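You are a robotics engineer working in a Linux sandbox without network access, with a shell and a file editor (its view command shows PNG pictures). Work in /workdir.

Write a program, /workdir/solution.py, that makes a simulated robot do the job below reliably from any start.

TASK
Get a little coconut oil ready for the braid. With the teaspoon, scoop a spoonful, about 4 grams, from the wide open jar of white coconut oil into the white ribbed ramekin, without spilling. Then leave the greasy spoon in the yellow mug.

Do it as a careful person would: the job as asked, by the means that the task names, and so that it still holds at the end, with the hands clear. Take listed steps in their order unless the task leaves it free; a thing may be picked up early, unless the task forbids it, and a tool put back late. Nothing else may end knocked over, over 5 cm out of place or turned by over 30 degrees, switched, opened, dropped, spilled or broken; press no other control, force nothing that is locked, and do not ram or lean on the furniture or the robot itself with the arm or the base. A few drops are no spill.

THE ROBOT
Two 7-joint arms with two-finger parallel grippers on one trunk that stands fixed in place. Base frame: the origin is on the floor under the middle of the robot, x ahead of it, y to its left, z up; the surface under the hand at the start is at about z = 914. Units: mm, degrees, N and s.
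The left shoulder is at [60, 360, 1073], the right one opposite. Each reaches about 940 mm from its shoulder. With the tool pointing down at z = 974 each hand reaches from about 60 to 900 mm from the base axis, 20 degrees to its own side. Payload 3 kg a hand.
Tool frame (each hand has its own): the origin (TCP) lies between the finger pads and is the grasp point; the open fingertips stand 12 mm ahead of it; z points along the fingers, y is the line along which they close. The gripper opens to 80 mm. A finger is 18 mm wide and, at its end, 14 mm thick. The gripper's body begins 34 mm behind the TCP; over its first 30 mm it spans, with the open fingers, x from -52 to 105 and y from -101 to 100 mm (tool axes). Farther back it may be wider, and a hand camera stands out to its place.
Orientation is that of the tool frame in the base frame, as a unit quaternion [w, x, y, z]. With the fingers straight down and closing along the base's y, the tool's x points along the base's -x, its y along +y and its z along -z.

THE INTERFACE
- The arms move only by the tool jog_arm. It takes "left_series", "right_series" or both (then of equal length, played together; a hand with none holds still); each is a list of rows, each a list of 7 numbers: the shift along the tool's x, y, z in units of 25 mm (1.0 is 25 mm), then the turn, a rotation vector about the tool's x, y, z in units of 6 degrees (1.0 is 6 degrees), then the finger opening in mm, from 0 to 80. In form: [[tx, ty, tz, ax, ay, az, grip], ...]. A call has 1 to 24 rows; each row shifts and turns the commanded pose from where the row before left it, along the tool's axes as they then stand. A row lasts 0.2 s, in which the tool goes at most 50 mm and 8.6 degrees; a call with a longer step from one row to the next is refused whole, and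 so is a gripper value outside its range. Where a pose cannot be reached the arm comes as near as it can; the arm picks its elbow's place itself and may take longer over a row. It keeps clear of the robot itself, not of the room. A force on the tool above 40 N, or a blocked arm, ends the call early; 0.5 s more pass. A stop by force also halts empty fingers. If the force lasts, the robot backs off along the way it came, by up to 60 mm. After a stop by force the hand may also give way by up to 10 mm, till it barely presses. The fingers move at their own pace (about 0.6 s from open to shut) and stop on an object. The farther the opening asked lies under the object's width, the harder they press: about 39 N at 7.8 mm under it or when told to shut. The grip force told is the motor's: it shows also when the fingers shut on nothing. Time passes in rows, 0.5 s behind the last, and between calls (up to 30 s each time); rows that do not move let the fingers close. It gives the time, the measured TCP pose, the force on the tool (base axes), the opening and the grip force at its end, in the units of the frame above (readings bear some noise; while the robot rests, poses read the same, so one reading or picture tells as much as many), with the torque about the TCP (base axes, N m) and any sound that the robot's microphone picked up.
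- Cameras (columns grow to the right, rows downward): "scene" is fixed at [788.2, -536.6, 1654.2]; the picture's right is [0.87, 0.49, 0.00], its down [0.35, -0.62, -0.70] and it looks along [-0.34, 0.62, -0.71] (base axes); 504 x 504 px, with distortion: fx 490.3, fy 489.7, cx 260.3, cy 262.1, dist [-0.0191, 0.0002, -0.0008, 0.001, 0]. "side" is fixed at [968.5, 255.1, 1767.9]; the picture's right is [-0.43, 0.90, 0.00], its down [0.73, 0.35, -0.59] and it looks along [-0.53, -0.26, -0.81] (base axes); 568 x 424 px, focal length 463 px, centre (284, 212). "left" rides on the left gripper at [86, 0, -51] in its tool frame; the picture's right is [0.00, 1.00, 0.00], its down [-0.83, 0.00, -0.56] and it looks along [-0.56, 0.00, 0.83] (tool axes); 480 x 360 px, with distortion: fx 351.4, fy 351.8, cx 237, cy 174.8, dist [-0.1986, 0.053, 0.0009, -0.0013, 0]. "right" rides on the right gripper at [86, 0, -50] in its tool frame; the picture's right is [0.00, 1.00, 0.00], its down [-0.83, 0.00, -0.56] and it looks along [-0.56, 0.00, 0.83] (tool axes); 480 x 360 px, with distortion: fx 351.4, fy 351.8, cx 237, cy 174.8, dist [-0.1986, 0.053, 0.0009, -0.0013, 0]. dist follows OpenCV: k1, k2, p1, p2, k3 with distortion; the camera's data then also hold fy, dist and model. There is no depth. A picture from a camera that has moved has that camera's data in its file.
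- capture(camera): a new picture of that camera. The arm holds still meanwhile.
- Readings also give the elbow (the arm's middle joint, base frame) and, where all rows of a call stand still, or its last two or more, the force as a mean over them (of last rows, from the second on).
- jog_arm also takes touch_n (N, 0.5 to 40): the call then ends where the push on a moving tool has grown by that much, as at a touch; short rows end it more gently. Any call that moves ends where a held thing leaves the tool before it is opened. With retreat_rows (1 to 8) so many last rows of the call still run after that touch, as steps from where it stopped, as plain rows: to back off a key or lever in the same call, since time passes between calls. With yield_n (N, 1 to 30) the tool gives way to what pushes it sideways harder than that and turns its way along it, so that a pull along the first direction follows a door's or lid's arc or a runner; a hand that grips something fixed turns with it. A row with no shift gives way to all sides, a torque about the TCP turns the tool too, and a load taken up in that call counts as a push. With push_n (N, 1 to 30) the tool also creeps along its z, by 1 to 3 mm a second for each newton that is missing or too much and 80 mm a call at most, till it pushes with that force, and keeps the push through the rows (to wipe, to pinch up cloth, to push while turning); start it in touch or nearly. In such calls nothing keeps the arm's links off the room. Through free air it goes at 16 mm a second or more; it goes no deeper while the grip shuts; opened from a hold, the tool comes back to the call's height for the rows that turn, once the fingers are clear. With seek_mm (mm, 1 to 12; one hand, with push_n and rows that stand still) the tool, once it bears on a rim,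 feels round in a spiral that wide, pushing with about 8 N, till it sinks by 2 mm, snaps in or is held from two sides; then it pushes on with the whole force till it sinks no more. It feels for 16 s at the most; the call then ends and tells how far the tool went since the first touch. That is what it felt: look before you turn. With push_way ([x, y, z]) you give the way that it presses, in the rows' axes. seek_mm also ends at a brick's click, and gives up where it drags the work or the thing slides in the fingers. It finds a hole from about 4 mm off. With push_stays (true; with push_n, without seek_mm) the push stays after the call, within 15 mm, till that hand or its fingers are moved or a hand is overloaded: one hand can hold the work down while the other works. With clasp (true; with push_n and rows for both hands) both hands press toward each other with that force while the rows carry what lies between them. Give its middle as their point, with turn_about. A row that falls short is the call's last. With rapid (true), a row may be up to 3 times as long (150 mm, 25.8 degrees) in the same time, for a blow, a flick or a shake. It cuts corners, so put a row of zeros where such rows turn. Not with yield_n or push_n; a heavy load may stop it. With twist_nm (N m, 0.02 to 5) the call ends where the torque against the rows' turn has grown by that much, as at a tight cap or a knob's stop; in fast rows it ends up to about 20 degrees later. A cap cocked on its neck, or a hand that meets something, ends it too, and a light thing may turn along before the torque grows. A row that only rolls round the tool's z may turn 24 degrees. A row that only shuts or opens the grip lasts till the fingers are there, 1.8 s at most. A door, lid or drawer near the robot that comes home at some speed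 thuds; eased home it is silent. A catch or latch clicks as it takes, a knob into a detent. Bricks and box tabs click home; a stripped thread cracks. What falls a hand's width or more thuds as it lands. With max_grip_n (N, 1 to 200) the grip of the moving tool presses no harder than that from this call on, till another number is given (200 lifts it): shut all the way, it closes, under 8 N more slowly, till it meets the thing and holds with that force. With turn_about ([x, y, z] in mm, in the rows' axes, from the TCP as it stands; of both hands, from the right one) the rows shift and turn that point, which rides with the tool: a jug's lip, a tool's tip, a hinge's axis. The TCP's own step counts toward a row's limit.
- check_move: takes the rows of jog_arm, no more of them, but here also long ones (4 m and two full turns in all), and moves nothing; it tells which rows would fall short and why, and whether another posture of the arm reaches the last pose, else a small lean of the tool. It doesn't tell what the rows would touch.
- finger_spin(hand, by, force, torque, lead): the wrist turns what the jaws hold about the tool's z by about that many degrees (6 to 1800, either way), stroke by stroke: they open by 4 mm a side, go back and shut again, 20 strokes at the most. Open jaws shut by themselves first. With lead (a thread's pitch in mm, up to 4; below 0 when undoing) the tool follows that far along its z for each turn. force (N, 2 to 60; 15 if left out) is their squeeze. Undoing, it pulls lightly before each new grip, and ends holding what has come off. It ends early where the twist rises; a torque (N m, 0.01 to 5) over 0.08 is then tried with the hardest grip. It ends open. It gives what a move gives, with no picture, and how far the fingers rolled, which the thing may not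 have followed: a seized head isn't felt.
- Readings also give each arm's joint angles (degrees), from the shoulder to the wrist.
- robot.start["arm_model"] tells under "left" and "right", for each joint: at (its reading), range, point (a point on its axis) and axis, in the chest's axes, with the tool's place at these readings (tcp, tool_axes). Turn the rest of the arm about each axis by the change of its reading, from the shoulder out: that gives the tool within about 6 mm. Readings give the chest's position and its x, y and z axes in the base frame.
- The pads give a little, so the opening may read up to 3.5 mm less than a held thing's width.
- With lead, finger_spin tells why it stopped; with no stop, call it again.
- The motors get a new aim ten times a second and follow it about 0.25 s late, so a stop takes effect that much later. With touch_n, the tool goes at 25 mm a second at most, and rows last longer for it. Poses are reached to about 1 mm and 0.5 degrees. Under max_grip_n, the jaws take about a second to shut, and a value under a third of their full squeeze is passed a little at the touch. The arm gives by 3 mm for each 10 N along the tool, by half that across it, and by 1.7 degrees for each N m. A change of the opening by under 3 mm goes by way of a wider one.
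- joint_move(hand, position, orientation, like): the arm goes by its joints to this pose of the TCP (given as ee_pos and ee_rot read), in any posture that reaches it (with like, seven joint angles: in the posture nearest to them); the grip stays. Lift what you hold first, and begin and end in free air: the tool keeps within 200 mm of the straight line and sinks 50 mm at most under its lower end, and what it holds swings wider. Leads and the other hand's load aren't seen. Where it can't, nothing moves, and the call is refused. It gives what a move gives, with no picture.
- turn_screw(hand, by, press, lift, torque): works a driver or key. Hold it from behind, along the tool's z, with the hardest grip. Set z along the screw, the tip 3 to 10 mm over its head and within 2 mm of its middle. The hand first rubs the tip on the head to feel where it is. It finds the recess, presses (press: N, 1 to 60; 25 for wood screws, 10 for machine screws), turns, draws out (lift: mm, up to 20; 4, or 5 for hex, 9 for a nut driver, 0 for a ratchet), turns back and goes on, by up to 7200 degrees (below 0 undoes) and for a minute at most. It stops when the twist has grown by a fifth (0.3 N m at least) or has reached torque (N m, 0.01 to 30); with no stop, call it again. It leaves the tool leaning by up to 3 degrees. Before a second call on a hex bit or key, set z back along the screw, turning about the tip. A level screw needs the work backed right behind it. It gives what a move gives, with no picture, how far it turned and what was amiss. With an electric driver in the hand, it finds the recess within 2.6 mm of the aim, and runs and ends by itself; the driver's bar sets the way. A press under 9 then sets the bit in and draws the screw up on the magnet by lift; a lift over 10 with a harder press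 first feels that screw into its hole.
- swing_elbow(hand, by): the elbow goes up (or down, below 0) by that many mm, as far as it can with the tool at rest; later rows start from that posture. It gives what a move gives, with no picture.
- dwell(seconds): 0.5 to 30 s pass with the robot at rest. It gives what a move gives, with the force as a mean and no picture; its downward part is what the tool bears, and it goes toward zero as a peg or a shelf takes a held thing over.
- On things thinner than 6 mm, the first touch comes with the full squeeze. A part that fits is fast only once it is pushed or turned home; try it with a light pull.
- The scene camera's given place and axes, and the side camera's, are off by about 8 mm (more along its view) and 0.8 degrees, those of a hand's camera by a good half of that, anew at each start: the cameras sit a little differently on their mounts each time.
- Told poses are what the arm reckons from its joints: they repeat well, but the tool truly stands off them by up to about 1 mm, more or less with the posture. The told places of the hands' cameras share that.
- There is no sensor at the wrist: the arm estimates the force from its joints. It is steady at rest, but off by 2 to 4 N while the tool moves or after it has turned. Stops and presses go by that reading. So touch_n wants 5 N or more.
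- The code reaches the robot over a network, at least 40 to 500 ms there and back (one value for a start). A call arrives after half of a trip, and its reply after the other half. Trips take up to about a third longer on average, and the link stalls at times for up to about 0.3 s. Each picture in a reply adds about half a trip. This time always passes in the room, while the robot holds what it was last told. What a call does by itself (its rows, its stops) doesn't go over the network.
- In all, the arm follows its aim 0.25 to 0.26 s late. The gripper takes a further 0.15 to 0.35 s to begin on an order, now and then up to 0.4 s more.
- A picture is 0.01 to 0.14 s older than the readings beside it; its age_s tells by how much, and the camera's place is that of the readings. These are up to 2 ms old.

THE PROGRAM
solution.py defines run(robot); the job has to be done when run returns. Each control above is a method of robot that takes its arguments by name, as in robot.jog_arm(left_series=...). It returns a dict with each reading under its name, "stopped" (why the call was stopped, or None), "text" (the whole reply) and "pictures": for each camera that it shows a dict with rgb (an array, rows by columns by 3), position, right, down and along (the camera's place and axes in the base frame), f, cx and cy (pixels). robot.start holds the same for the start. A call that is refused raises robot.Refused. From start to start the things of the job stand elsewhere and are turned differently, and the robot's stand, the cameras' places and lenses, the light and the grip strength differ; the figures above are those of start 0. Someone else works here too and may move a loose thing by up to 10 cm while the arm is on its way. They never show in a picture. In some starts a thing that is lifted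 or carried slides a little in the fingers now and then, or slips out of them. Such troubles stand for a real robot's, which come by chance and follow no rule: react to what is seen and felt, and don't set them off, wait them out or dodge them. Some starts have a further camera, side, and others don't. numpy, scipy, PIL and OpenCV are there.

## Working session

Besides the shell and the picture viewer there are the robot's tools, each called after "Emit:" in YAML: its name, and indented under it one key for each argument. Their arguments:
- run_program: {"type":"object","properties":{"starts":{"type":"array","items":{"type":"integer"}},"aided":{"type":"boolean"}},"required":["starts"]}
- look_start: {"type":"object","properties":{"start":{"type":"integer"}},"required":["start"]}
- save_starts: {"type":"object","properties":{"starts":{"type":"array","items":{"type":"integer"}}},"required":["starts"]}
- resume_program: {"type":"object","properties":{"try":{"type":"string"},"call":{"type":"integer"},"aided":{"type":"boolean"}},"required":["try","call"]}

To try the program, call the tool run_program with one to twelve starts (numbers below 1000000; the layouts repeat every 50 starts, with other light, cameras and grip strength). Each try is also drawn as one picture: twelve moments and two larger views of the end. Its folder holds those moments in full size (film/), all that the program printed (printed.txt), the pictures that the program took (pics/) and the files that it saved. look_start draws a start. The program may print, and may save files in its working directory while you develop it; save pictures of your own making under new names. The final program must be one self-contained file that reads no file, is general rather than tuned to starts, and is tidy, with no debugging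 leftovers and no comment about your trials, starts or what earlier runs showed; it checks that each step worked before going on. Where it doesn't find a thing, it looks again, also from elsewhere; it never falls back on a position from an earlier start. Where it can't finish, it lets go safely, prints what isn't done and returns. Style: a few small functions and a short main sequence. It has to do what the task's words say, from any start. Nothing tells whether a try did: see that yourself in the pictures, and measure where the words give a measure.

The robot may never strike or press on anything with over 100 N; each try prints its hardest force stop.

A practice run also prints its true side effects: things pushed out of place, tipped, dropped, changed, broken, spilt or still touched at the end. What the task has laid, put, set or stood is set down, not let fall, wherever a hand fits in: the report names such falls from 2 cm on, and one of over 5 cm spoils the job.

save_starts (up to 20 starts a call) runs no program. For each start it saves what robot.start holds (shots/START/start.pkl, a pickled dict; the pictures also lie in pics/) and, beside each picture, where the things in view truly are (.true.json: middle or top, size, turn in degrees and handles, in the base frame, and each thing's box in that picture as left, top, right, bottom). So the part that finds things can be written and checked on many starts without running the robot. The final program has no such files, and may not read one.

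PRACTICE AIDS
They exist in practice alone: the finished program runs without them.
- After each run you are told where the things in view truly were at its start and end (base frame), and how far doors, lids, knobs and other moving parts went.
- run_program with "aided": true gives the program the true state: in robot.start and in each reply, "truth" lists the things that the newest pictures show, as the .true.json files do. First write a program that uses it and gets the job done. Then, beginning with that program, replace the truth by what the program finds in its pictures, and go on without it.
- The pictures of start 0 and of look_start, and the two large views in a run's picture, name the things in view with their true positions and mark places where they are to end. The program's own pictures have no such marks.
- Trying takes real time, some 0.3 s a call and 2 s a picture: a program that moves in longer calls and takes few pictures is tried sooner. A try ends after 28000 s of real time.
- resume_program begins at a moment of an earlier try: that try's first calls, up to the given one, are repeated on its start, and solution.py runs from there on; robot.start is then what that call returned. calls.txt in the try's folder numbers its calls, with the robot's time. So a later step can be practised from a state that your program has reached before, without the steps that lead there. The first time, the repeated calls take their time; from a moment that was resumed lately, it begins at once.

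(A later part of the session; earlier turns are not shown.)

```bash
cd /workdir && wc -l src/*.py && cat src/a_head.py src/b_geom.py src/c_arm.py
```

```text
   55 src/a_head.py
   94 src/b_geom.py
  224 src/c_arm.py
  269 src/d_see.py
  297 src/e_job.py
   96 src/f_main.py
 1035 total
"""Scoop a spoonful of coconut oil from the jar into the ramekin, then leave the spoon in the mug.

Lengths are in mm and angles in degrees. A pose is [x, y, z, heading, pitch, bank]: its x axis
points along the heading, dipped by the pitch, and its z axis down, swung aside by the bank.
"""
from collections import namedtuple
from contextlib import suppress
from itertools import combinations, product

import cv2
import numpy as np
from scipy.ndimage import map_coordinates
from scipy.spatial.transform import Rotation

COUNTER, FAR_REACH = 914.0, 835.0

# A vessel shows as a pale drum (radius ring, from foot up to level), darker within if hollow.
# Its rim has the radius mouth at the height top, and with its handle it fills the radius bulk.
Vessel = namedtuple("Vessel", "name ring foot level hollow mouth top bulk")
JAR = Vessel("jar", 39.3, COUNTER + 3, COUNTER + 57, False, 35.0, COUNTER + 80, 43.0)
RAMEKIN = Vessel("ramekin", 45.0, COUNTER + 10, COUNTER + 44, True, 42.0, COUNTER + 46, 45.0)
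MUG = Vessel("mug", 38.5, COUNTER + 95, COUNTER + 95, True, 37.0, COUNTER + 95, 77.0)
MICROWAVE_TOP = COUNTER + 275

# The teaspoon along its length, bowl last: place, half width, height when it lies face up.
SPOON_PROFILE = np.array([
    (-69, 2.0, 2.0), (-64, 4.4, 2.0), (-50, 4.5, 2.5), (-30, 4.1, 5.5), (-10, 3.3, 10.0), (0, 2.8, 12.0),
    (15, 2.2, 13.5), (23, 2.8, 13.0), (25, 4.2, 12.5), (28, 8.4, 11.8), (32, 11.3, 10.9), (38, 13.4, 10.0),
    (45, 14.5, 9.1), (52, 13.8, 8.7), (58, 11.8, 8.7), (63, 9.4, 8.9), (67, 6.2, 9.0), (70, 1.6, 9.0)])
TIP = np.array([70.0, 0.0, -9.0])
FACE_DOWN = np.array([0, 0, 15, 0, -4, 180])  # adds to the pose of a lying spoon
HANDLE_ON_EDGE = 3.3  # the fingers shut further than this only on a handle that has rolled over
# A spoon that was found rests in a vessel, or on the counter if that is None.
Spoon = namedtuple("Spoon", "match pose vessel")
SPOONFUL, LUMP_RADIUS = 4.0, 11.3  # the grams asked for, and their size as they cling to the spoon

# Balls (x, y, z, radius) that cover the hand, its camera and the last link, in the tool frame.
HAND_BALLS = np.array([(0, y, -55, 24) for y in range(-84, 85, 21)] + [
    (0, -80, -95, 30), (0, 80, -95, 30), (-38, 0, -62, 26), (93, 0, -67, 22), (55, 0, -85, 12),
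    (0, 0, -140, 52), (0, 0, -240, 55)], float)
BOWL = np.array([55.0, 0, 46])  # about where the bowl of the held spoon is, in the tool frame
CAMERA, SIGHT = np.array([86.0, 0, -50]), np.array([-0.5624, 0, 0.8269])
UPPER_ARM, FOREARM = 327.0, 393.0
Posture = namedtuple("Posture", "hand elbow wrist twist bend span")
Frame = namedtuple("Frame", "origin axes")


class Trouble(Exception):
    """The job cannot be carried on."""


class SpoonLost(Exception):
    """The spoon is not in the fingers as it should be, and has to be taken up anew."""


# ---------------------------------------------------------------- geometry

def wrap(angle):
    return (angle + 180) % 360 - 180


def unit(vector):
    return vector / np.linalg.norm(vector, axis=-1, keepdims=True)


def direction(heading):
    angle = np.radians(heading)
    return np.stack([np.cos(angle), np.sin(angle), np.zeros_like(angle)], -1)


def axes(pose):
    return Rotation.from_euler("ZXY", pose[..., [3, 5, 4]], degrees=True).as_matrix() * [1, -1, -1]


def place(pose, points):
    """Points given in the frame of a pose, or of many poses, in the outer frame."""
    origin = pose[:3] if pose.ndim == 1 else pose[:, None, :3]
    return origin + np.asarray(points, float) @ np.swapaxes(axes(pose), -1, -2)


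def pose_with(point, at, heading, pitch=0, bank=0):
    """The pose, or poses, with this point of their own at the given place."""
    pose = np.stack(np.broadcast_arrays(0.0, 0.0, 0.0, heading, pitch, bank), -1)
    pose[..., :3] = at - np.einsum("...ij,...j", axes(pose), point)
    return pose


def raised(pose, height):
    return pose + [0, 0, height, 0, 0, 0]


def in_steps(poses, step, turn):
    """The way through the poses in short steps, without the first pose. The hand turns about the spoon's bowl."""
    marks, way = [np.r_[place(pose, BOWL), pose[3:]] for pose in poses], []
    for start, end in zip(marks, marks[1:]):
        shift, swing = np.linalg.norm(np.split(end - start, 2), axis=1)
        way.extend(np.linspace(start, end, int(np.ceil(max(shift / step, swing / turn, 1))) + 1)[1:])
    return [pose_with(BOWL, mark[:3], *mark[3:]) for mark in way]


def face_down(spoon):
    return spoon[..., 5] > 90


def spoon_line(places):
    """Points on the spoon's middle line, in its own frame."""
    height = np.interp(places, SPOON_PROFILE[:, 0], SPOON_PROFILE[:, 2])
    return np.stack([places, np.zeros_like(height), -height], -1)


def spoon_half_width(places):
    return np.interp(places, SPOON_PROFILE[:, 0], SPOON_PROFILE[:, 1], left=0, right=0)


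class Hold(namedtuple("Hold", "along depth lean turn", defaults=[0])):
    """The spoon's place `along` lies `depth` ahead of the TCP; the hand leans back and is turned."""

    def hand(self, spoon):
        pinch = place(spoon, [spoon_line(self.along)])[..., 0, :]
        pitch, bank = wrap(2 * spoon[..., 4:].T) / 2 * np.cos(np.radians(self.turn))
        return pose_with([0, 0, self.depth], pinch, spoon[..., 3] + self.turn, pitch - self.lean, bank)

    def spoon(self, hand):
        pinch, same = place(hand, [0, 0, self.depth]), np.cos(np.radians(self.turn))
        return pose_with(spoon_line(self.along), pinch, hand[3] - self.turn,
                         same * (hand[4] + self.lean), same * hand[5])


def gazes(target, distance, headings=range(0, 360, 15), slants=(5, 20, 35), aside=0):
    """Options for a hand to aim its camera at or beside the target. Of the slants, the first is best."""
    focus = CAMERA + distance * SIGHT + [0, aside, 0]
    return [(2 * abs(slant - slants[0]), [pose_with(focus, target, heading, slant - 34)], None)
            for heading, slant in product(headings, slants)]


def finger_balls(hand, opening):
    centres = [(0, side * (opening / 2 + y), z) for side in (-1, 1) for y, z in ((8, 2), (20, -24))]
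    return np.c_[place(hand, centres), np.full(4, 13)]


def forearm_balls(elbow, wrist):
    return np.insert(np.vstack(np.linspace(wrist, elbow, 4, endpoint=False)), 3, 75, 1)


def spoon_balls(spoon):
    places = np.linspace(-62, 60, 14)
    return np.c_[place(spoon, spoon_line(places)), spoon_half_width(places) + 3]


# ---------------------------------------------------------------- moving

class Arm:
    def __init__(self, robot, side, room):
        self.robot, self.side, self.room = robot, side, room
        self.sign = 1 if side == "left" else -1
        self.state = robot.start
        self.shoulder = np.add(self.state["chest position"], self.state["arm_model"][side]["point"][0])
        self.opening, self.hold = 80.0, None
        self.mount = camera_mount(self.state["pictures"][side], self.tool, self.read("width"))

    def read(self, name):
        return np.array(self.state[f"{self.side}_{name}"], float)

    @property
    def rotation(self):
        return Rotation.from_quat(np.roll(self.read("ee_rot"), -1))

    @property
    def tool(self):
        return Frame(self.read("ee_pos"), self.rotation.as_matrix())

    @property
    def spoon_on_edge(self):
        return self.read("width") < HANDLE_ON_EDGE

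    def unwound(self, pose, twist):
        """The pose's heading, counted so that turning toward it keeps the last joint in its range."""
        x, y = self.shoulder[:2] - pose[:2]
        heading = np.degrees(np.arctan2(y, x)) % 360 + self.sign * (twist - 45)
        return heading + wrap(pose[3] - heading)

    @property
    def pose(self):
        angles = Rotation.from_matrix(self.tool.axes * [1, -1, -1]).as_euler("ZXY", degrees=True)
        pose = np.r_[self.read("ee_pos"), angles[[0, 2, 1]]]
        pose[3] = self.unwound(pose, self.read("joint angles")[6] + 45)
        return pose

    def posture(self, poses):
        """How the arm would stand for each of the poses, with its elbow up."""
        poses = np.atleast_2d(poses)
        x, y, z = np.moveaxis(axes(poses), -1, 0)
        flange, elbow = poses[:, :3] - 207 * z, self.shoulder
        for _ in range(3):
            offset = unit(np.cross(z, np.cross(elbow - flange, z)))
            wrist = flange + 88 * offset
            span = np.linalg.norm(wrist - self.shoulder, axis=1, keepdims=True)
            out = (wrist - self.shoulder) / span
            ahead = np.minimum((UPPER_ARM ** 2 - FOREARM ** 2 + span ** 2) / (2 * span), UPPER_ARM)
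            up = np.sqrt(UPPER_ARM ** 2 - ahead ** 2) * unit([0, 0, 1] - out * out[:, 2:])
            elbow = self.shoulder + ahead * out + up
        hand = np.c_[np.vstack(place(poses, HAND_BALLS[:, :3])), np.tile(HAND_BALLS[:, 3], len(poses))]
        twist = np.degrees(np.arctan2(np.sum(offset * y, 1), np.sum(offset * x, 1)))
        bend = np.degrees(np.arccos(np.sum(unit(wrist - elbow) * z, 1)))
        return Posture(hand, elbow, wrist, wrap(self.sign * twist + 45), bend, span[:, 0])

    def tips(self, pose, with_spoon=True):
        """Balls that cover the fingers and the spoon in them."""
        balls = finger_balls(pose, max(self.opening, self.read("width")))
        return np.vstack([balls, spoon_balls(self.hold.spoon(pose))]) if self.hold and with_spoon else balls

    def view(self, hide_spoon=True):
        picture = self.robot.capture(camera=self.side)["pictures"][self.side]
        return View(picture, self.tool, self.mount, self.tips(self.pose, hide_spoon))

    def route(self, goal):
        """The lowest clear way to the goal, bent toward the shoulder where it would overstretch the arm."""
        start = self.pose
        span = max(690, *self.posture([start, goal]).span)
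        margin = np.clip(self.gap([start, goal]), 4, 12)
        for floor in np.arange(min(start[2], goal[2]), 1360, 20):
            up, over = (raised(pose, max(floor - pose[2], 0)) for pose in (start, goal))
            across = np.array(in_steps([up, over], 32, 7.9))
            excess = np.maximum(self.posture(across).span - span, 0)
            across[:, :2] += 1.1 * excess[:, None] * unit(self.shoulder[:2] - across[:, :2])
            if self.gap(across) >= margin:
                break
        return [up] * int(up[2] > start[2]) + list(across) + [goal] * int(over[2] > goal[2])

    def gap(self, poses):
        posture = self.posture(poses)
        forearm = forearm_balls(posture.elbow, posture.wrist)
        return self.room.gap(np.vstack([posture.hand, forearm, *map(self.tips, poses)]))

    def rows(self, way):
        point, rotation, rows = self.read("ee_pos"), self.rotation, []
        for pose in way:
            aim = Rotation.from_matrix(axes(pose))
            shift = rotation.inv().apply(pose[:3] - point) / 25
            turn = (rotation.inv() * aim).as_rotvec(degrees=True) / 6
            rows.append(np.r_[shift, turn, self.opening].tolist())
            point, rotation = pose[:3], aim
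        return rows

    def reaches(self, poses):
        route = self.route(poses[0])
        rows = self.rows([*route[:-1:len(route) // 12 + 1], *poses])
        return f"{self.side} hand would fall short" not in self.robot.check_move(**{f"{self.side}_series": rows})

    def effort(self, poses):
        """How near the poses bring the arm to things and to its limits; infinite if too near."""
        posture = self.posture(poses)
        hand, forearm = self.room.gap(posture.hand), self.room.gap(forearm_balls(posture.elbow, posture.wrist))
        span, twist, bend = posture.span.max(), np.abs(posture.twist).max(), posture.bend.min()
        if min(hand, forearm) < 2 or span > 722 or twist > 155 or bend < 30:
            return np.inf
        return np.maximum([20 - hand, 70 - forearm, span - 670, twist - 120, 55 - bend], 0) @ [6, 2, 2, 2, 2]

    def least_effort(self, options):
        return min((cost + self.effort(poses) for cost, poses, _ in options), default=np.inf)

    def choose(self, options):
        """The easiest of the (cost, poses, label) options that the arm can do, as (poses, label)."""
        ranked, heading = [], self.pose[3]
        for cost, poses, label in options:
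            poses = np.array(poses, float)
            poses[:, 3] += self.unwound(poses[0], self.posture(poses[0]).twist[0]) - poses[0, 3]
            ranked.append((cost + self.effort(poses) + 0.3 * abs(poses[0, 3] - heading), poses, label))
        for cost, poses, label in sorted(ranked, key=lambda option: option[0])[:16]:
            if np.isfinite(cost) and self.reaches(poses):
                return poses, label
        return None, None

    def keep_elbow_up(self):
        """The elbow drifts aside as the hand moves; raise it before a far-reaching forearm meets the microwave."""
        upright, elbow = self.posture(self.pose), self.read("elbow")
        drifted = elbow[0] > 210 and elbow[1] < upright.elbow[0, 1] - 20
        if drifted and self.room.gap(forearm_balls(elbow, upright.wrist)) < 90:
            self.state = self.robot.swing_elbow(hand=self.side, by=100)

    def play(self, rows, **limits):
        """Run the rows; False if the arm was stopped."""
        for part in np.array_split(rows, (len(rows) + 23) // 24):
            self.keep_elbow_up()
            self.state = self.robot.jog_arm(**{f"{self.side}_series": part.tolist()}, **limits)
            if self.hold and (self.read("width") < 1.5 or "left the tool" in (self.state["stopped"] or "")):
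                raise SpoonLost
            if self.state["stopped"]:
                return False
        return True

    def follow(self, poses, step=35, turn=8, **limits):
        """Go through the poses; True if the last one was reached."""
        free = self.play(self.rows(in_steps([self.pose, *poses], step, turn)), **limits)
        return free and np.linalg.norm(self.pose[:3] - poses[-1][:3]) < 5

    def travel(self, goal):
        return self.follow(self.route(goal), step=16 if self.hold else 35)

    def park(self):
        self.travel(np.array([330.0, 400 * self.sign, 1300, 180, 0, 0]))

    def approach(self, options):
        """Go to the start of the easiest option, if need be by way of an easy posture: (poses, label)."""
        options = list(options)
        for _ in range(2):
            poses, label = self.choose(options)
            if poses is not None and self.travel(poses[0]):
                return poses, label
            self.travel(np.array([540.0, 120 * self.sign, 1080, 180, -10, 0]))
        raise Trouble(f"the {self.side} arm cannot reach its work")

    def look(self, options):
        self.approach(options)
        return self.view()

    def set_fingers(self, opening, **limits):
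        self.opening = float(opening)
        self.play([[0, 0, 0, 0, 0, 0, self.opening]], **limits)

    def feel_down_to(self, pose):
        self.follow([pose], step=4, touch_n=6)

    def set_down(self):
        """Lower the spoon until it touches whatever is below, and leave it there."""
        self.hold = None
        self.feel_down_to(raised(self.pose, COUNTER + 20 - self.pose[2]))
        self.release()

    def release(self):
        """Open the fingers a little and draw them off what they held."""
        self.hold = None
        self.set_fingers(15)
        back = np.r_[place(self.pose, [0, 0, -25]), self.pose[3:]]
        self.follow([back, raised(back, 50)], step=15)
        self.opening = 80.0


class Room:
    """Where the things stand."""

    def __init__(self):
        self.centres = {}
        self.microwave = -250.0

    def free_spots(self, spots, distance, but=None):
        """Those of the spots that keep the distance from the middle of each vessel but the named one."""
        for vessel, centre in self.centres.items():
            if vessel is not but:
                spots = spots[np.linalg.norm(spots - centre, axis=1) > distance]
        return spots

    def ways_out(self, spoon):
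        """The shifts that take a lying spoon to open counter, short ones that pass everything first."""
        balls = spoon_balls(raised(spoon, 30))

        def cost(shift):
            swept = np.vstack(np.linspace(balls, balls + np.pad(shift, (0, 2)), 16)[1:])
            return np.linalg.norm(shift) - 30 * min(self.gap(swept, tight=True), 4)

        goals = self.free_spots(grid(range(420, 781, 40), np.arange(self.microwave + 130, 400, 40)), 170)
        return sorted((shift for shift in goals - spoon[:2] if np.linalg.norm(shift) > 50), key=cost)

    def gap(self, balls, tight=False):
        """The least room between the balls and the vessels, the microwave or the counter."""
        x, y, z, radius = balls.T
        beside = [(np.maximum(y - self.microwave, 410 - x), MICROWAVE_TOP)]
        for vessel, at in self.centres.items():
            beside.append((np.hypot(x - at[0], y - at[1]) - (vessel.ring + 2 if tight else vessel.bulk), vessel.top))
        gaps = [np.hypot(np.maximum(side, 0), np.maximum(z - top, 0)) for side, top in beside]
        return (np.min([*gaps, z - COUNTER + 8], axis=0) - radius).min()
```

```bash
cd /workdir && cat src/d_see.py
```

```text
# ---------------------------------------------------------------- seeing

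class View:
    """A hand camera's picture and where it was taken from. Wood is low in the layers grey and blue."""

    def __init__(self, picture, tool, mount, hidden=()):
        self.lens, self.tool = picture, tool
        self.set_mount(mount)
        rgb = cv2.GaussianBlur(picture["rgb"].astype(np.float32), (0, 0), 0.8)
        for ball in hidden:
            radius = ball[3] / self.pixel_size(ball[:3])[0]
            cv2.circle(rgb, self.pixels(ball[:3]).astype(int).tolist(), int(radius), (np.nan,) * 3, -1)
        red, green, blue = np.moveaxis(rgb, -1, 0)
        self.grey = np.minimum((blue + 2) / (red + 12), 0.7)
        self.blue, self.light = np.log(blue + 25), np.log(green + 10)
        self.usual = np.nanmedian(self.light)
        solid = np.nan_to_num(self.grey, nan=0.7)
        self.thin = self.grey - cv2.morphologyEx(solid, cv2.MORPH_OPEN, np.ones((21, 21), np.uint8))

    def set_mount(self, mount):
        self.origin = self.tool.origin + self.tool.axes @ mount.origin
        self.axes = self.tool.axes @ mount.axes

    def pixel_size(self, points):
        return np.linalg.norm(points - self.origin, axis=-1, keepdims=True) / self.lens["f"]

    def pixels(self, points):
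        local = (points - self.origin) @ self.axes
        depth = np.maximum(local[..., 2], 1)
        x, y = local[..., 0] / depth, local[..., 1] / depth
        k1, k2, p1, p2, k3 = self.lens.get("dist", np.zeros(5))
        r = np.minimum(x * x + y * y, 1.5)
        gain = 1 + r * (k1 + r * (k2 + r * k3)) + 2 * np.clip(p1 * y + p2 * x, -0.1, 0.1)
        return np.stack([self.lens["cx"] + self.lens["f"] * (x * gain + p2 * r),
                         self.lens["cy"] + self.lens.get("fy", self.lens["f"]) * (y * gain + p1 * r)], -1)

    def sample(self, layer, points):
        """The layer's value where each point appears; NaN where it is out of sight."""
        columns, rows = np.moveaxis(self.pixels(points), -1, 0)
        return map_coordinates(layer, [rows, columns], order=1, cval=np.nan)

    def contrast(self, layer, inside, outside):
        return self.sample(layer, inside) - self.sample(layer, outside)

    def woodiness(self, points):
        return 3 * np.maximum(0.25 - self.sample(self.grey, points), 0)

    def outer_edge(self, points, normals):
        """How clearly the colour changes across an outline and stays even beyond it."""
        width = 1.5 * self.pixel_size(points[:, :1]) * normals
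        colours = [[self.sample(layer, points + k * width) for layer in (self.light, self.blue)] for k in (-1, 1, 3)]
        across, beyond = np.tanh(5 * np.linalg.norm(np.diff(colours, axis=0), axis=1))
        return across - 0.5 * beyond


def seen_mean(values, least=0.6):
    """The mean of each row over what was in sight, lessened if that is under the least share."""
    count = np.maximum(np.isfinite(values).sum(-1), least * values.shape[-1])
    return np.nansum(values, -1) / count


def grid(*ranges):
    return np.stack(np.meshgrid(*ranges, indexing="ij"), -1).reshape(-1, len(ranges)).astype(float)


def around(centre, reach, step=4):
    return centre[:2] + grid(*[np.arange(-reach, reach + 1, step)] * 2)


def best_fit(score, guesses, steps):
    """Climb from the best of the guesses in ever finer steps: (parameters, score)."""
    values = np.concatenate([score(part) for part in np.array_split(guesses, len(guesses) // 4000 + 1)])
    best, top = guesses[values.argmax()], values.max()
    moves = grid(*[(-step, 0, step) if step else (0,) for step in steps])
    for scale in (1, 0.5, 0.25, 0.12):
        for _ in range(6):
            values = score(best + scale * moves)
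            if values.max() <= top:
                break
            best, top = best + scale * moves[values.argmax()], values.max()
    return best, top


def camera_mount(picture, tool, opening):
    """The camera's frame in the tool frame, corrected by where it sees the white fingertips."""
    mount = Frame((picture["position"] - tool.origin) @ tool.axes,
                  tool.axes.T @ np.transpose([picture[axis] for axis in ("right", "down", "along")]))
    view = View(picture, Frame(np.zeros(3), np.eye(3)), mount)

    def border(inset):
        sides = [(y, z) for y in (9.3 + inset, 14 - inset) for z in np.linspace(1, 11, 5)]
        end = [(y, 12 - inset) for y in np.linspace(10.5, 12.8, 5)]
        return np.array([(9, side * (opening / 2 + y), z) for side in (-1, 1) for y, z in sides + end])

    def score(shifts):
        inside, outside = (border(inset) - shifts[:, None] for inset in (0.6, -0.6))
        return seen_mean(np.tanh(view.contrast(view.blue, inside, outside)), 1)

    shift, match = best_fit(score, grid(*[np.arange(-12, 12.1, 1.2)] * 3), (0.6, 0.6, 0.6))
    return Frame(mount.origin + shift, mount.axes) if match > 0.3 else mount


def aligned_mount(mount, views, spots):
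    """The mount, turned about the fingertips until the views agree on the wood's grain at the spots."""
    def grain(view, turns):
        turned = [at - np.cross(np.radians(turns @ view.tool.axes.T)[:, None], at - view.tool.origin)
                  for at in (spots, spots + [4, 0, 0], spots + [0, 4, 0])]
        return np.hstack([np.tanh(gain * view.contrast(view.light, turned[0], beside))
                          for gain, beside in zip((30, 10), turned[1:])])

    def score(turns):
        grains = [grain(view, turns) for view in views]
        agreement = seen_mean(np.hstack([one * other for one, other in combinations(grains, 2)]), 0.3)
        return agreement - 0.002 * np.sum(turns ** 2, axis=1)

    turn, match = best_fit(score, grid(*[np.arange(-1.6, 1.7, 0.4)] * 3), (0.2, 0.2, 0.2))
    turn = Rotation.from_rotvec(turn * (match > 0.05), degrees=True).as_matrix()
    return Frame(turn @ mount.origin, turn @ mount.axes)


def fit_vessel(views, vessel, guesses):
    """The middle at which the vessel's outline best matches the views, and how well it does."""
    outward = direction(np.arange(0, 360, 7.5))

    def edges(view, centres):
        rim = np.c_[centres, np.full(len(centres), vessel.level)][:, None] + vessel.ring * outward
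        pixel = view.pixel_size(rim[:, :1])
        if vessel.hollow:
            within = 0.3 * np.tanh(view.contrast(view.light, rim - 3 * outward, rim - 12 * outward))
        else:  # from afar, where the hand casts no shade, the oil is evenly white
            uneven = np.abs(view.contrast(view.light, rim - 10 * outward, rim - 22 * outward))
            within = np.where(pixel[..., 0] > 1, 0.1 - np.tanh(3 * uneven), 0)
        rim[np.sum((view.origin - rim) * outward, -1) > 0, 2] = vessel.foot
        widths = 2 * pixel * outward, (pixel + 2.5) * outward
        return within + sum(np.tanh(view.contrast(view.blue, rim - width, rim + width)) for width in widths) / 2

    def score(centres):
        return seen_mean(np.hstack([edges(view, centres) for view in views]), min(0.5, 3 / len(views)))

    return best_fit(score, guesses, (2, 2))


def fit_vessels(views, order, spots):
    """Each vessel in turn at the best of the spots that are still free: (centres, matches)."""
    centres, matches = {}, []
    for vessel in order:
        centres[vessel], match = fit_vessel(views, vessel, spots)
        matches.append(match)
        spots = spots[np.linalg.norm(spots - centres[vessel], axis=1) > 70]
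    return centres, matches


def spoon_outline(spoons, places):
    """Points on both edges of the spoon at these places, and the outward directions there."""
    sides, places = np.tile([-1, 1], len(places)), np.repeat(places, 2)
    shown = np.where(face_down(spoons[0]) & (places > 24), 0.78, 1)  # the back of the bowl mirrors wood at its edge
    outline = spoon_line(places) + np.outer(sides * shown * spoon_half_width(places), [0, 1, 0])
    flare = spoon_half_width(places - 0.5) - spoon_half_width(places + 0.5)
    points = place(spoons, outline)
    return points, place(spoons, outline + unit(np.c_[flare, sides, 0 * flare])) - points


def spoon_match(views, spoons):
    """How well a grey spoon in each of these poses matches the views."""
    points, normals = spoon_outline(spoons, np.r_[-69, np.linspace(-69, 70, 24), 70])
    values = []
    for view in views:
        width = (0.7 + view.pixel_size(points[:, :1])) * normals
        inside, outside = (view.sample(view.grey, points + side * width) for side in (-1, 1.3))
        lighter = view.contrast(view.light, points - width, points + 1.3 * width)
        on_pale = 0.5 * np.tanh(4 * np.abs(lighter))
        on_wood = np.tanh(4 * (inside - outside)) + np.clip(2 * lighter + 0.4, -1, 0)
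        values.append(np.where(outside > 0.42, on_pale, on_wood) - view.woodiness(points - width))
    sunk = np.maximum(COUNTER - points[..., 2].min(-1), 0)
    return seen_mean(np.hstack(values), 0.7 / len(views) ** 0.5) - 0.05 * sunk


def fit_spoon(views, spots):
    """The spoon that lies on the counter, within reach, with its handle over one of the spots."""
    spots = np.insert(spots[spots[:, 0] < FAR_REACH], 2, COUNTER + 8, 1)
    thin = seen_mean(np.stack([view.sample(view.thin, spots) for view in views], -1), 0.5)
    index, heading = grid(np.argsort(-thin)[:300], range(0, 360, 4)).T
    guesses = pose_with([-20, 0, -8], spots[index.astype(int)], heading)
    pose, match = best_fit(lambda spoons: spoon_match(views, spoons), guesses, (2, 2, 0, 2, 0, 0))
    return Spoon(match, pose, None)


def fit_propped(view, vessel, centre):
    """The spoon with its bowl in the vessel and its handle on the rim."""
    def spoons(fits):
        heading, pitch, span, aside = fits.T
        on_rim = np.r_[centre, vessel.top] - vessel.mouth * direction(heading + aside)
        return pose_with(spoon_line(TIP[0] - span / np.cos(np.radians(pitch))), on_rim, heading, pitch)

    def score(fits):
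        points, normals = spoon_outline(spoons(fits), np.linspace(-69, 70, 30))
        values = view.outer_edge(points, normals) - view.woodiness(points - 1.5 * normals)
        if not vessel.hollow:
            values[points[..., 2] < vessel.level] = np.nan
        return seen_mean(values, 0.5) - 0.05 * np.maximum(COUNTER - points[..., 2].min(-1), 0)

    steepest = np.degrees(np.arctan2(vessel.top - COUNTER - 4, 2 * vessel.mouth - 12))
    guesses = grid(range(0, 360, 3), steepest * np.array([0, 0.6, 0.8, 0.9, 1, 1.06, 1.15]),
                   2 * vessel.mouth - np.arange(4, 30, 5), range(-21, 22, 3))
    fit, match = best_fit(score, guesses, (1, 1, 1, 1))
    return Spoon(match, spoons(fit[None])[0], vessel)


def mug_holds_something(view, centre):
    """Whether sharp edges cross the mug's plain floor, as those of a spoon do whichever way it is rolled."""
    ring = np.r_[centre, COUNTER + 8] + 18 * direction(np.arange(0, 361, 8))
    at_rim = ring + (view.origin - ring) * (MUG.top - ring[0, 2]) / (view.origin[2] - ring[0, 2])
    in_sight = np.linalg.norm(at_rim[:, :2] - centre, axis=1) < MUG.mouth - 5
    return np.ptp(np.nan_to_num(np.diff(np.where(in_sight, view.sample(view.light, ring), np.nan)))) > 0.7


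def refit_spoon(view, pose):
    """The lying spoon, looked for only close to this pose."""
    guesses = pose + grid(range(-10, 11, 2), range(-10, 11, 2), [0], range(-8, 9, 2), [0], [0])
    pose, match = best_fit(lambda poses: spoon_match([view], poses), guesses, (1, 1, 0, 1, 0, 0))
    return Spoon(match, pose, None)


def fit_hold(view, hand, hold):
    """The hold after any sliding or tilting of the spoon between the pads, and how well it matches."""
    def score(fits):
        spoons = hold._replace(along=fits[:, 0], lean=fits[:, 1]).spoon(hand)
        spoons[:, :3] += fits[:, 2:] * axes(hand)[:, 1]
        return seen_mean(view.outer_edge(*spoon_outline(spoons, np.linspace(20, 70, 28))), 0.5)

    guesses = [hold.along, hold.lean, 0] + grid(np.arange(-9, 12, 0.6), range(-8, 24), np.arange(-2.4, 2.5, 0.6))
    (along, lean, _), match = best_fit(score, guesses, (0.3, 0.5, 0.3))
    return hold._replace(along=along, lean=lean), match


def fit_oval(view, pose, reach):
    """The mean radius of a smooth oval that lies flat within reach of the pose, or 0 if none shows."""
    outward = direction(np.arange(0, 360, 10))

    def score(ovals):
        middle, size = np.insert(ovals[:, None, :2], 2, 0, -1), np.insert(ovals[:, None, 2:], 2, 1, -1)
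        normal = 2 * view.pixel_size(pose[:3]) * unit(outward / size)

        def change(share, way):
            ring = middle + share * size * outward
            shades = [view.sample(view.blue, place(pose, ring + k * way)) for k in (-1, 0, 1)]
            return np.abs(np.diff(shades, axis=0)).sum(0)

        across, rest = change(1, normal), change(1, np.cross(normal, [0, 0, 1])) + 0.5 * change(0.55, normal)
        edge = (across - rest) / (across + rest + 0.04)
        x, y, length, width = ovals.T
        likely = (width > 5) & (np.abs(length / width - 1.1) < 0.4) & (np.hypot(x, y) + length < reach)
        return likely * (seen_mean(edge) + seen_mean(edge[:, outward[:, 0] < 0])) / 2

    x, y, stretch, width = grid(*[np.linspace(12 - reach, reach - 12, 15)] * 2, (0.85, 1, 1.15, 1.3), range(6, 17)).T
    oval, match = best_fit(score, np.c_[x, y, stretch * width, width], (0.6,) * 4)
    return np.sqrt(oval[2] * oval[3]) * (match > 0.38)


def microwave_front(views):
    """The y of the front of the black microwave at the right end of the counter."""
    for y in np.arange(-200.0, -600, -4):
        line = grid(range(520, 900, 10), [y], [COUNTER + 15])
        dark = np.concatenate([np.sign(view.usual - 0.8 - view.sample(view.light, line)) for view in views])
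        if seen_mean(dark, 0.1) > 0.2:
            return y
    return -600.0
```

```bash
cd /workdir && cat src/e_job.py src/f_main.py
```

```text
# ---------------------------------------------------------------- handling the spoon

class Cook:
    """Both arms, of which one works at a time, and what they know of the things."""

    def __init__(self, robot):
        self.room = Room()
        self.arms = [Arm(robot, side, self.room) for side in ("left", "right")]
        self.arm = self.spoon = None
        self.jolted = self.greasy = False

    def use(self, arm):
        if arm is not self.arm:
            self.arms[arm.sign > 0].park()
        self.arm = arm
        return arm

    def survey(self):
        """Find all the things, looking again from elsewhere until each one is clearly seen."""
        counter, views = grid(range(340, 880, 4), range(-440, 580, 4)), []
        orders = (JAR, RAMEKIN, MUG), (RAMEKIN, JAR, MUG)  # either white vessel may pass for the other
        for aside in (0, -90, 90):
            views += self.overlook(self.arms[0], 280 + aside) + self.overlook(self.arms[1], -150 - aside)
            fits = [fit_vessels(views, order, counter[counter[:, 1] < 250]) for order in orders]
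            self.room.centres, matches = max(fits, key=lambda fit: np.prod(fit[1]))
            self.room.microwave = microwave_front(views) + 6
            self.spoon = fit_spoon(views, self.room.free_spots(counter, 50))
            if min(matches) > 0.35 and self.spoon.match > 0.43:
                return
        raise Trouble("the spoon, the jar, the ramekin and the mug are not all to be seen")

    def overlook(self, arm, y):
        """Three views of a stretch of the counter, which also serve to align the arm's camera."""
        aims = (500, 180 + 45 * arm.sign, 10), (720, 180, 25), (620, 180 - 45 * arm.sign, 20)
        views = [self.use(arm).look(gazes([x, y, COUNTER], 460, (heading - 10, heading + 10), (slant, slant + 10)))
                 for x, heading, slant in aims]
        arm.mount = aligned_mount(arm.mount, views, grid(range(500, 780, 6), range(y - 140, y + 160, 6), [COUNTER]))
        for view in views:
            view.set_mount(arm.mount)
        return views

    def locate(self, vessel):
        """Look at the vessel, if need be past the spoon and from farther off, until it is where it was last seen."""
        for distance, aside in 2 * ((160, 0), (200, 65), (200, -65), (320, 110)):
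            known = self.room.centres[vessel]
            view = self.arm.look(gazes([*known, vessel.top], distance, aside=aside))
            centre, match = fit_vessel([view], vessel, self.room.free_spots(around(known, 130, 3), 70, vessel))
            if match > 0.42:
                self.room.centres[vessel] = centre
                if np.linalg.norm(centre - known) < 15:
                    return view
        raise Trouble(f"the {vessel.name} is not to be seen")

    def find_spoon(self):
        """Look for the spoon round the hand from several sides, then in the vessels, and at last everywhere."""
        near, self.jolted = self.arm.pose[:2], True
        vessels = sorted(self.room.centres, key=lambda vessel: np.linalg.norm(self.room.centres[vessel] - near))
        if not any(self.sees_spoon_near(near, heading) for heading in (180, 260, 100)):
            if not any(map(self.sees_spoon_in, vessels)):
                self.survey()

    def sees_spoon_near(self, near, heading):
        """Whether a look from afar, and then one from close by, shows the spoon on the counter."""
        with suppress(Trouble):
            for distance, reach, spread in ((360, 260, 45), (220, 90, 180)):
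                options = gazes([*near, COUNTER], distance, range(heading - spread, heading + spread, 15), (10, 25, 40))
                view = self.easiest({arm: options for arm in self.arms}).look(options)
                self.spoon = fit_spoon([view], self.room.free_spots(around(near, reach, 3), 50))
                near = self.spoon.pose[:2]
            turned = refit_spoon(view, self.spoon.pose + FACE_DOWN)
            if turned.match > self.spoon.match + 0.07:
                self.spoon = turned
            return self.spoon.match > 0.6 and self.room.gap(spoon_balls(self.spoon.pose), tight=True) > -10
        return False

    def sees_spoon_in(self, vessel):
        view, centre = self.locate(vessel), self.room.centres[vessel]
        self.spoon = fit_propped(view, vessel, centre)
        outlined = self.spoon.match > (0.42 if vessel.hollow else 0.3)
        return outlined or vessel is MUG and mug_holds_something(view, centre)

    def easiest(self, options):
        """Turn to the arm that has the easiest option."""
        return self.use(min(self.arms, key=lambda arm: arm.least_effort(options[arm]) + 20 * (arm is not self.arm)))

    def strokes(self, hold, vessel, path):
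        """The ways to lead the spoon's tip along a path in a vessel; banked or steeper ones reach farther."""
        ahead, height, pitch = np.transpose(path)
        for heading, bank, steeper in product(np.arange(0.0, 360, 10), range(-24, 25, 8), (0, 10, 20)):
            tips = np.c_[self.room.centres[vessel] + np.outer(ahead, direction(heading)[:2]), COUNTER + height]
            spoons = pose_with(TIP, tips, heading, np.maximum(pitch, pitch.min() + steeper), bank)
            yield 10 * abs(bank) + 7 * steeper, hold.hand(spoons), (heading, bank, steeper)

    def worker(self):
        """The arm that does the work at the three vessels most easily."""
        def effort(arm):
            return 100 * arm.sign + sum(min(1000, arm.least_effort(self.strokes(WORK_HOLD, vessel, path)))
                                        for vessel, path in ((JAR, SCOOP), (RAMEKIN, WIPE), (MUG, STOW)))
        return min(self.arms, key=effort)

    def grasps(self, worker):
        """The ways to take hold of the spoon where it is."""
        spoon, options = self.spoon, []
        askew = self.jolted and not spoon.vessel and not face_down(spoon.pose)
        for along, lean, turn in product((-12, -30, -45, -58), (35, 18, 0), (0, 180)):
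            height = place(spoon.pose, spoon_line(along))[2] - COUNTER
            room_below = (height - 1 - 9 * np.sin(np.radians(lean))) / np.cos(np.radians(lean))
            hold = Hold(along, max(4, 12 - room_below), lean, turn)
            hand = hold.hand(spoon.pose)
            if self.room.gap(finger_balls(hand, 24), tight=True) > -3:
                cost = 0 if worker and self.is_wanted(hold) else 200 - 3 * along
                options.append((cost + 550 * askew, [raised(hand, 100), hand], hold))
                if askew:
                    options.append((cost, [raised(hand, 100), hand, self.on_handle_end(hold)], hold))
        return options

    def is_wanted(self, hold):
        """Whether this is the hold for the work or, if the spoon lies face down, for turning it over."""
        wanted = TURNING_HOLD if face_down(self.spoon.pose) else WORK_HOLD
        return not self.spoon.vessel and hold._replace(depth=wanted.depth) == wanted

    def grasp(self, arm, options):
        """Close the fingers on the spoon, checking on the way down that it is still there."""
        arm.opening = 60.0
        (_, hand, *press), hold = arm.approach(options)
        self.spoon.pose[3] = hand[3] - hold.turn
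        self.check_spoon()
        arm.opening = 24.0
        arm.follow([raised(hold.hand(self.spoon.pose), 20)], step=25)
        self.check_spoon()
        if press:
            self.press_level(hold)
        arm.feel_down_to(hold.hand(self.spoon.pose))
        arm.hold = hold
        arm.set_fingers(0, max_grip_n=200)
        if arm.spoon_on_edge and not self.spoon.vessel:
            raise SpoonLost
        arm.follow([raised(arm.pose, 20)])

    def check_spoon(self):
        if not self.spoon.vessel:
            self.spoon = refit_spoon(self.arm.view(), self.spoon.pose)
            if self.spoon.match < 0.5:
                raise SpoonLost

    def on_handle_end(self, hold):
        return pose_with([-9, 0, 12], place(self.spoon.pose, spoon_line(-62)), *hold.hand(self.spoon.pose)[3:])

    def press_level(self, hold):
        """Press on the end of the handle, for a spoon that lies askew would roll over between the pads."""
        arm, end = self.arm, self.on_handle_end(hold)
        arm.set_fingers(0)
        arm.follow([raised(end, 28), raised(end, 8)], step=15)
        arm.feel_down_to(raised(end, -2))
        arm.opening, self.jolted = 24.0, False
        arm.follow([raised(end, 28), raised(hold.hand(self.spoon.pose), 20)])
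        self.check_spoon()

    def drags(self):
        """The ways to slide the lying spoon to open counter under the shut fingers."""
        shifts = self.room.ways_out(self.spoon.pose)[:5]
        for shift, along, heading, pitch in product(shifts, (-62, -25, 12, 48), range(0, 360, 20), (0, -20, -40)):
            hand = pose_with([9 * np.sign(pitch), 0, 12], place(self.spoon.pose, spoon_line(along)), heading, pitch)
            way = np.linspace(hand, hand + np.pad(shift, (0, 4)), 5)
            fingers = np.vstack([finger_balls(raised(pose, 20), 0) for pose in way])
            if self.room.gap(fingers, tight=True) > 0:
                cost = np.linalg.norm(shift) - 2 * pitch - 10 * min(self.room.gap(fingers), 10) + 150 * (along > 25)
                yield cost, [raised(hand, 110), *way], None

    def drag_clear(self):
        """Slide the spoon out from where the hand has no room to grip it; False if that cannot be done."""
        options = list(self.drags())
        with suppress(Trouble):
            arm = self.easiest({arm: options for arm in self.arms})
            (_, start, *_, end), _ = arm.approach(options)
            arm.set_fingers(0)
            arm.feel_down_to(raised(start, -2))
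            arm.follow([end], step=8, push_n=5)
            arm.follow([raised(end, 110)])
            arm.opening = 80.0
            return True
        return False

    def free_places(self, worker):
        """Poses for the spoon on the open counter, with a cost that is low if the worker can take it well there."""
        for x, y, heading in product((540, 600), range(-40, 281, 40), range(0, 360, 30)):
            spoon = np.array([x, y, COUNTER, heading, 0, 0])
            if self.room.gap(spoon_balls(raised(spoon, 45))) > 35:
                way = sum(np.linalg.norm(spoon[:2] - end[:2]) for end in (self.arm.pose, self.room.centres[JAR]))
                yield min(worker.effort([WORK_HOLD.hand(spoon)]), 300) + 0.1 * way, spoon

    def lay_down(self, worker):
        arm, options = self.arm, []
        for cost, spoon in self.free_places(worker):
            spoon += FACE_DOWN * face_down(self.spoon.pose)
            options.append((cost, [raised(arm.hold.hand(spoon), 20), arm.hold.hand(spoon)], spoon))
        poses, spoon = arm.approach(options)
        arm.feel_down_to(poses[1])
        arm.release()
        self.spoon = self.spoon._replace(pose=spoon)

    def turn_over(self):
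        """Stand the spoon on its tip past upright, then lower the handle, which pivots in a light grip."""
        arm, options = self.arm, []
        rise, pitch = np.transpose([(6, 68), (-9, 68), (-9, 55), (-9, 40), (-7, 20), (-1, 4)])
        for cost, spoon in self.free_places(arm):
            spoons = pose_with(TIP, place(spoon, TIP) + np.outer(rise, [0, 0, 1]), spoon[3], pitch)
            options.append((cost, arm.hold._replace(turn=180, lean=-2 * pitch).hand(spoons), None))
        poses, _ = arm.approach(options)
        arm.follow(poses[1:], step=6, turn=4, max_grip_n=5)
        arm.release()

    def take_spoon(self):
        """Get the spoon into the working hand, by way of the counter if it lies awkwardly."""
        worker = self.worker()
        for _ in range(10):
            if self.arm.hold:
                return
            options = {arm: self.grasps(arm is worker) for arm in self.arms}
            hemmed_in = min(arm.least_effort(options[arm]) for arm in self.arms) > 500
            if hemmed_in and not self.spoon.vessel and self.drag_clear():
                self.find_spoon()
                continue
            arm = self.easiest(options)
            self.grasp(arm, options[arm])
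            if self.spoon.vessel:
                arm.follow([raised(arm.pose, 80)], step=2)  # slowly, so that no oil comes along
                self.lay_down(worker)
                self.find_spoon()
            elif arm is not worker or not self.is_wanted(arm.hold):
                self.lay_down(worker)
            elif face_down(self.spoon.pose):
                self.turn_over()
                self.find_spoon()
        raise Trouble("the spoon cannot be taken up")

    def persist(self, step):
        """Do the step, and begin it anew whenever the spoon gets away."""
        for attempt in range(15):
            try:
                if attempt:
                    self.find_spoon()
                return step(self)
            except SpoonLost:
                self.arm.release()
        raise Trouble("the spoon keeps getting away")

    def check_hold(self):
        """See how the spoon sits in the fingers by now, and give that view."""
        arm = self.arm
        view = arm.view(hide_spoon=False)
        hold, match = fit_hold(view, arm.pose, arm.hold)
        if match > 0.45 and not arm.spoon_on_edge:
            arm.hold = hold
        return view

    def require_hold(self, slide, tilt, level):
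        """Lay the spoon down, to be taken up anew, if it has slid or tilted too far or is not level as asked."""
        arm, hold = self.arm, self.arm.hold
        shifted = hold.along - WORK_HOLD.along > slide or abs(hold.lean - WORK_HOLD.lean) > tilt
        if shifted or level and arm.spoon_on_edge:
            arm.hold = hold._replace(lean=min(hold.lean, WORK_HOLD.lean))  # the counter pushes a drooping bowl up
            self.lay_down(arm)
            raise SpoonLost

    def carry_to(self, vessel):
        self.locate(vessel)
        self.check_hold()

    def weigh_load(self):
        """The grams of oil on the spoon, by the size of the lump."""
        if self.arm.spoon_on_edge:
            return 0
        view = self.check_hold()
        spoon = self.arm.hold.spoon(self.arm.pose)
        return SPOONFUL * (fit_oval(view, np.r_[place(spoon, [58, 0, -7]), spoon[3:]], 23) / LUMP_RADIUS) ** 1.2

    def sees_dollop(self):
        """Whether a spoonful shows in the ramekin, as seen past either side of the spoon."""
        self.locate(RAMEKIN)
        floor = np.r_[self.room.centres[RAMEKIN], COUNTER + 8, 0, 0, 0]
        views = (self.arm.look(gazes(floor[:3], 200, slants=(slant, 20), aside=aside))
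                 for slant, aside in product((5, 12), (-60, 60)))
        return any(0.9 < fit_oval(view, floor, 32) / LUMP_RADIUS < 1.3 for view in views)

    def stroke(self, vessel, path, pace):
        """Lead the spoon's tip along the path, by pace in each row; where that fails, back out and give False."""
        arm = self.arm
        poses, _ = arm.approach(self.strokes(arm.hold, vessel, path))
        way = np.r_[0, np.cumsum(np.linalg.norm(np.diff(path, axis=0)[:, :2], axis=1))]
        marks = np.arange(pace, way[-1] + pace, pace)
        done = arm.follow(np.transpose([np.interp(marks, way, column) for column in poses.T]))
        if not done:
            arm.follow([raised(arm.pose, 70)], step=5)
        return done


# ---------------------------------------------------------------- the job

# The path of the spoon's tip in each vessel: ahead of its middle, above the counter, spoon's pitch.
SCOOP = [(-3, 96, 52), (-3, 58, 56), (9, 29, 56), (22, 24, 55), (33, 29, 48), (33, 45, 35), (31, 60, 24),
         (28, 76, 15), (22, 98, 15)]
WIPE = [(24, 66, 20), (27, 20, 40), (27, 5.5, 40), (10, 4.5, 52), (-15, 4, 70), (-15, 26, 70), (-3, 30, 70),
        (-3, 40, 70), (8, 56, 45), (24, 66, 20)]
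STOW = [(5, 120, 65), (26, 11, 62)]
WORK_HOLD, TURNING_HOLD = Hold(along=-12, depth=8, lean=35), Hold(along=-45, depth=4, lean=35)


def scoop(cook):
    """Dip until the spoon carries a spoonful, and give its grams. A brisker stroke brings up more."""
    pace, load, unseen = 5.1, 0, 0
    for attempt in range(8):
        cook.carry_to(JAR)
        if not load:
            cook.require_hold(slide=9, tilt=15, level=True)
        cook.greasy, load = True, 0
        if cook.stroke(JAR, SCOOP, pace):
            cook.arm.robot.dwell(seconds=4)  # what drips falls back into the jar
            load = cook.weigh_load()
            unseen += not load  # a load that stays unseen will show in the ramekin
            if abs(load - SPOONFUL) < 0.5 + 0.1 * attempt or unseen > 1:
                return load
            if load:
                pace = np.clip(pace + 0.5 * (SPOONFUL - load), 3.5, 6.5)
    raise Trouble("the spoon does not bring up a spoonful")


def wipe(cook):
    """Wipe the spoon on the ramekin's floor, more firmly each time; True if its lump was seen to come off there."""
    loaded = False
    for press in (0, 1.5, 3):
        cook.locate(RAMEKIN)
        loaded |= cook.weigh_load() > 0
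        if cook.stroke(RAMEKIN, np.subtract(WIPE, (0, press, 0)), 2.2) and not cook.weigh_load():
            return loaded
    return False


def serve_oil(cook):
    cook.take_spoon()
    if cook.greasy and cook.sees_dollop():
        return
    for _ in range(3):
        load = scoop(cook)
        print(f"The spoon carries about {load:.1f} g of oil.")
        if wipe(cook) or cook.sees_dollop():
            return
        if not load:  # under a coat of oil, the spoon's back may have passed for its face
            cook.spoon.pose[:] += FACE_DOWN
            cook.lay_down(cook.arm)
            cook.take_spoon()
    raise Trouble("no oil arrives in the ramekin")


def lower_into_mug(cook):
    for _ in range(3):
        cook.carry_to(MUG)
        cook.require_hold(slide=20, tilt=20, level=False)
        short = 0.6 * (cook.arm.hold.along - WORK_HOLD.along)  # keeps the hand off the rim if the spoon has slid
        if cook.stroke(MUG, np.add(STOW, (0, short, 0)), 12):
            cook.arm.release()
            return
    raise Trouble("the spoon does not go into the mug")


def stow_spoon(cook):
    if cook.spoon.vessel is not MUG:
        cook.take_spoon()
        lower_into_mug(cook)
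        if not cook.sees_spoon_in(MUG):
            raise SpoonLost


def let_go(cook):
    """Put the spoon away, if it is still in hand, in the tidiest way that works."""
    for way in (lambda: lower_into_mug(cook), lambda: cook.lay_down(cook.arm), cook.arm.set_down):
        if cook.arm.hold:
            with suppress(Trouble, SpoonLost, cook.arm.robot.Refused):
                way()


def run(robot):
    cook = Cook(robot)
    to_do = {serve_oil: "a spoonful of oil in the ramekin", stow_spoon: "the spoon in the mug"}
    try:
        cook.survey()
        for step in list(to_do):
            cook.persist(step)
            print(f"Done: {to_do.pop(step)}.")
    except (Trouble, robot.Refused) as trouble:
        print(f"Not done: {' and '.join(to_do.values())} ({trouble}).")
        let_go(cook)
    cook.arm.park()
```

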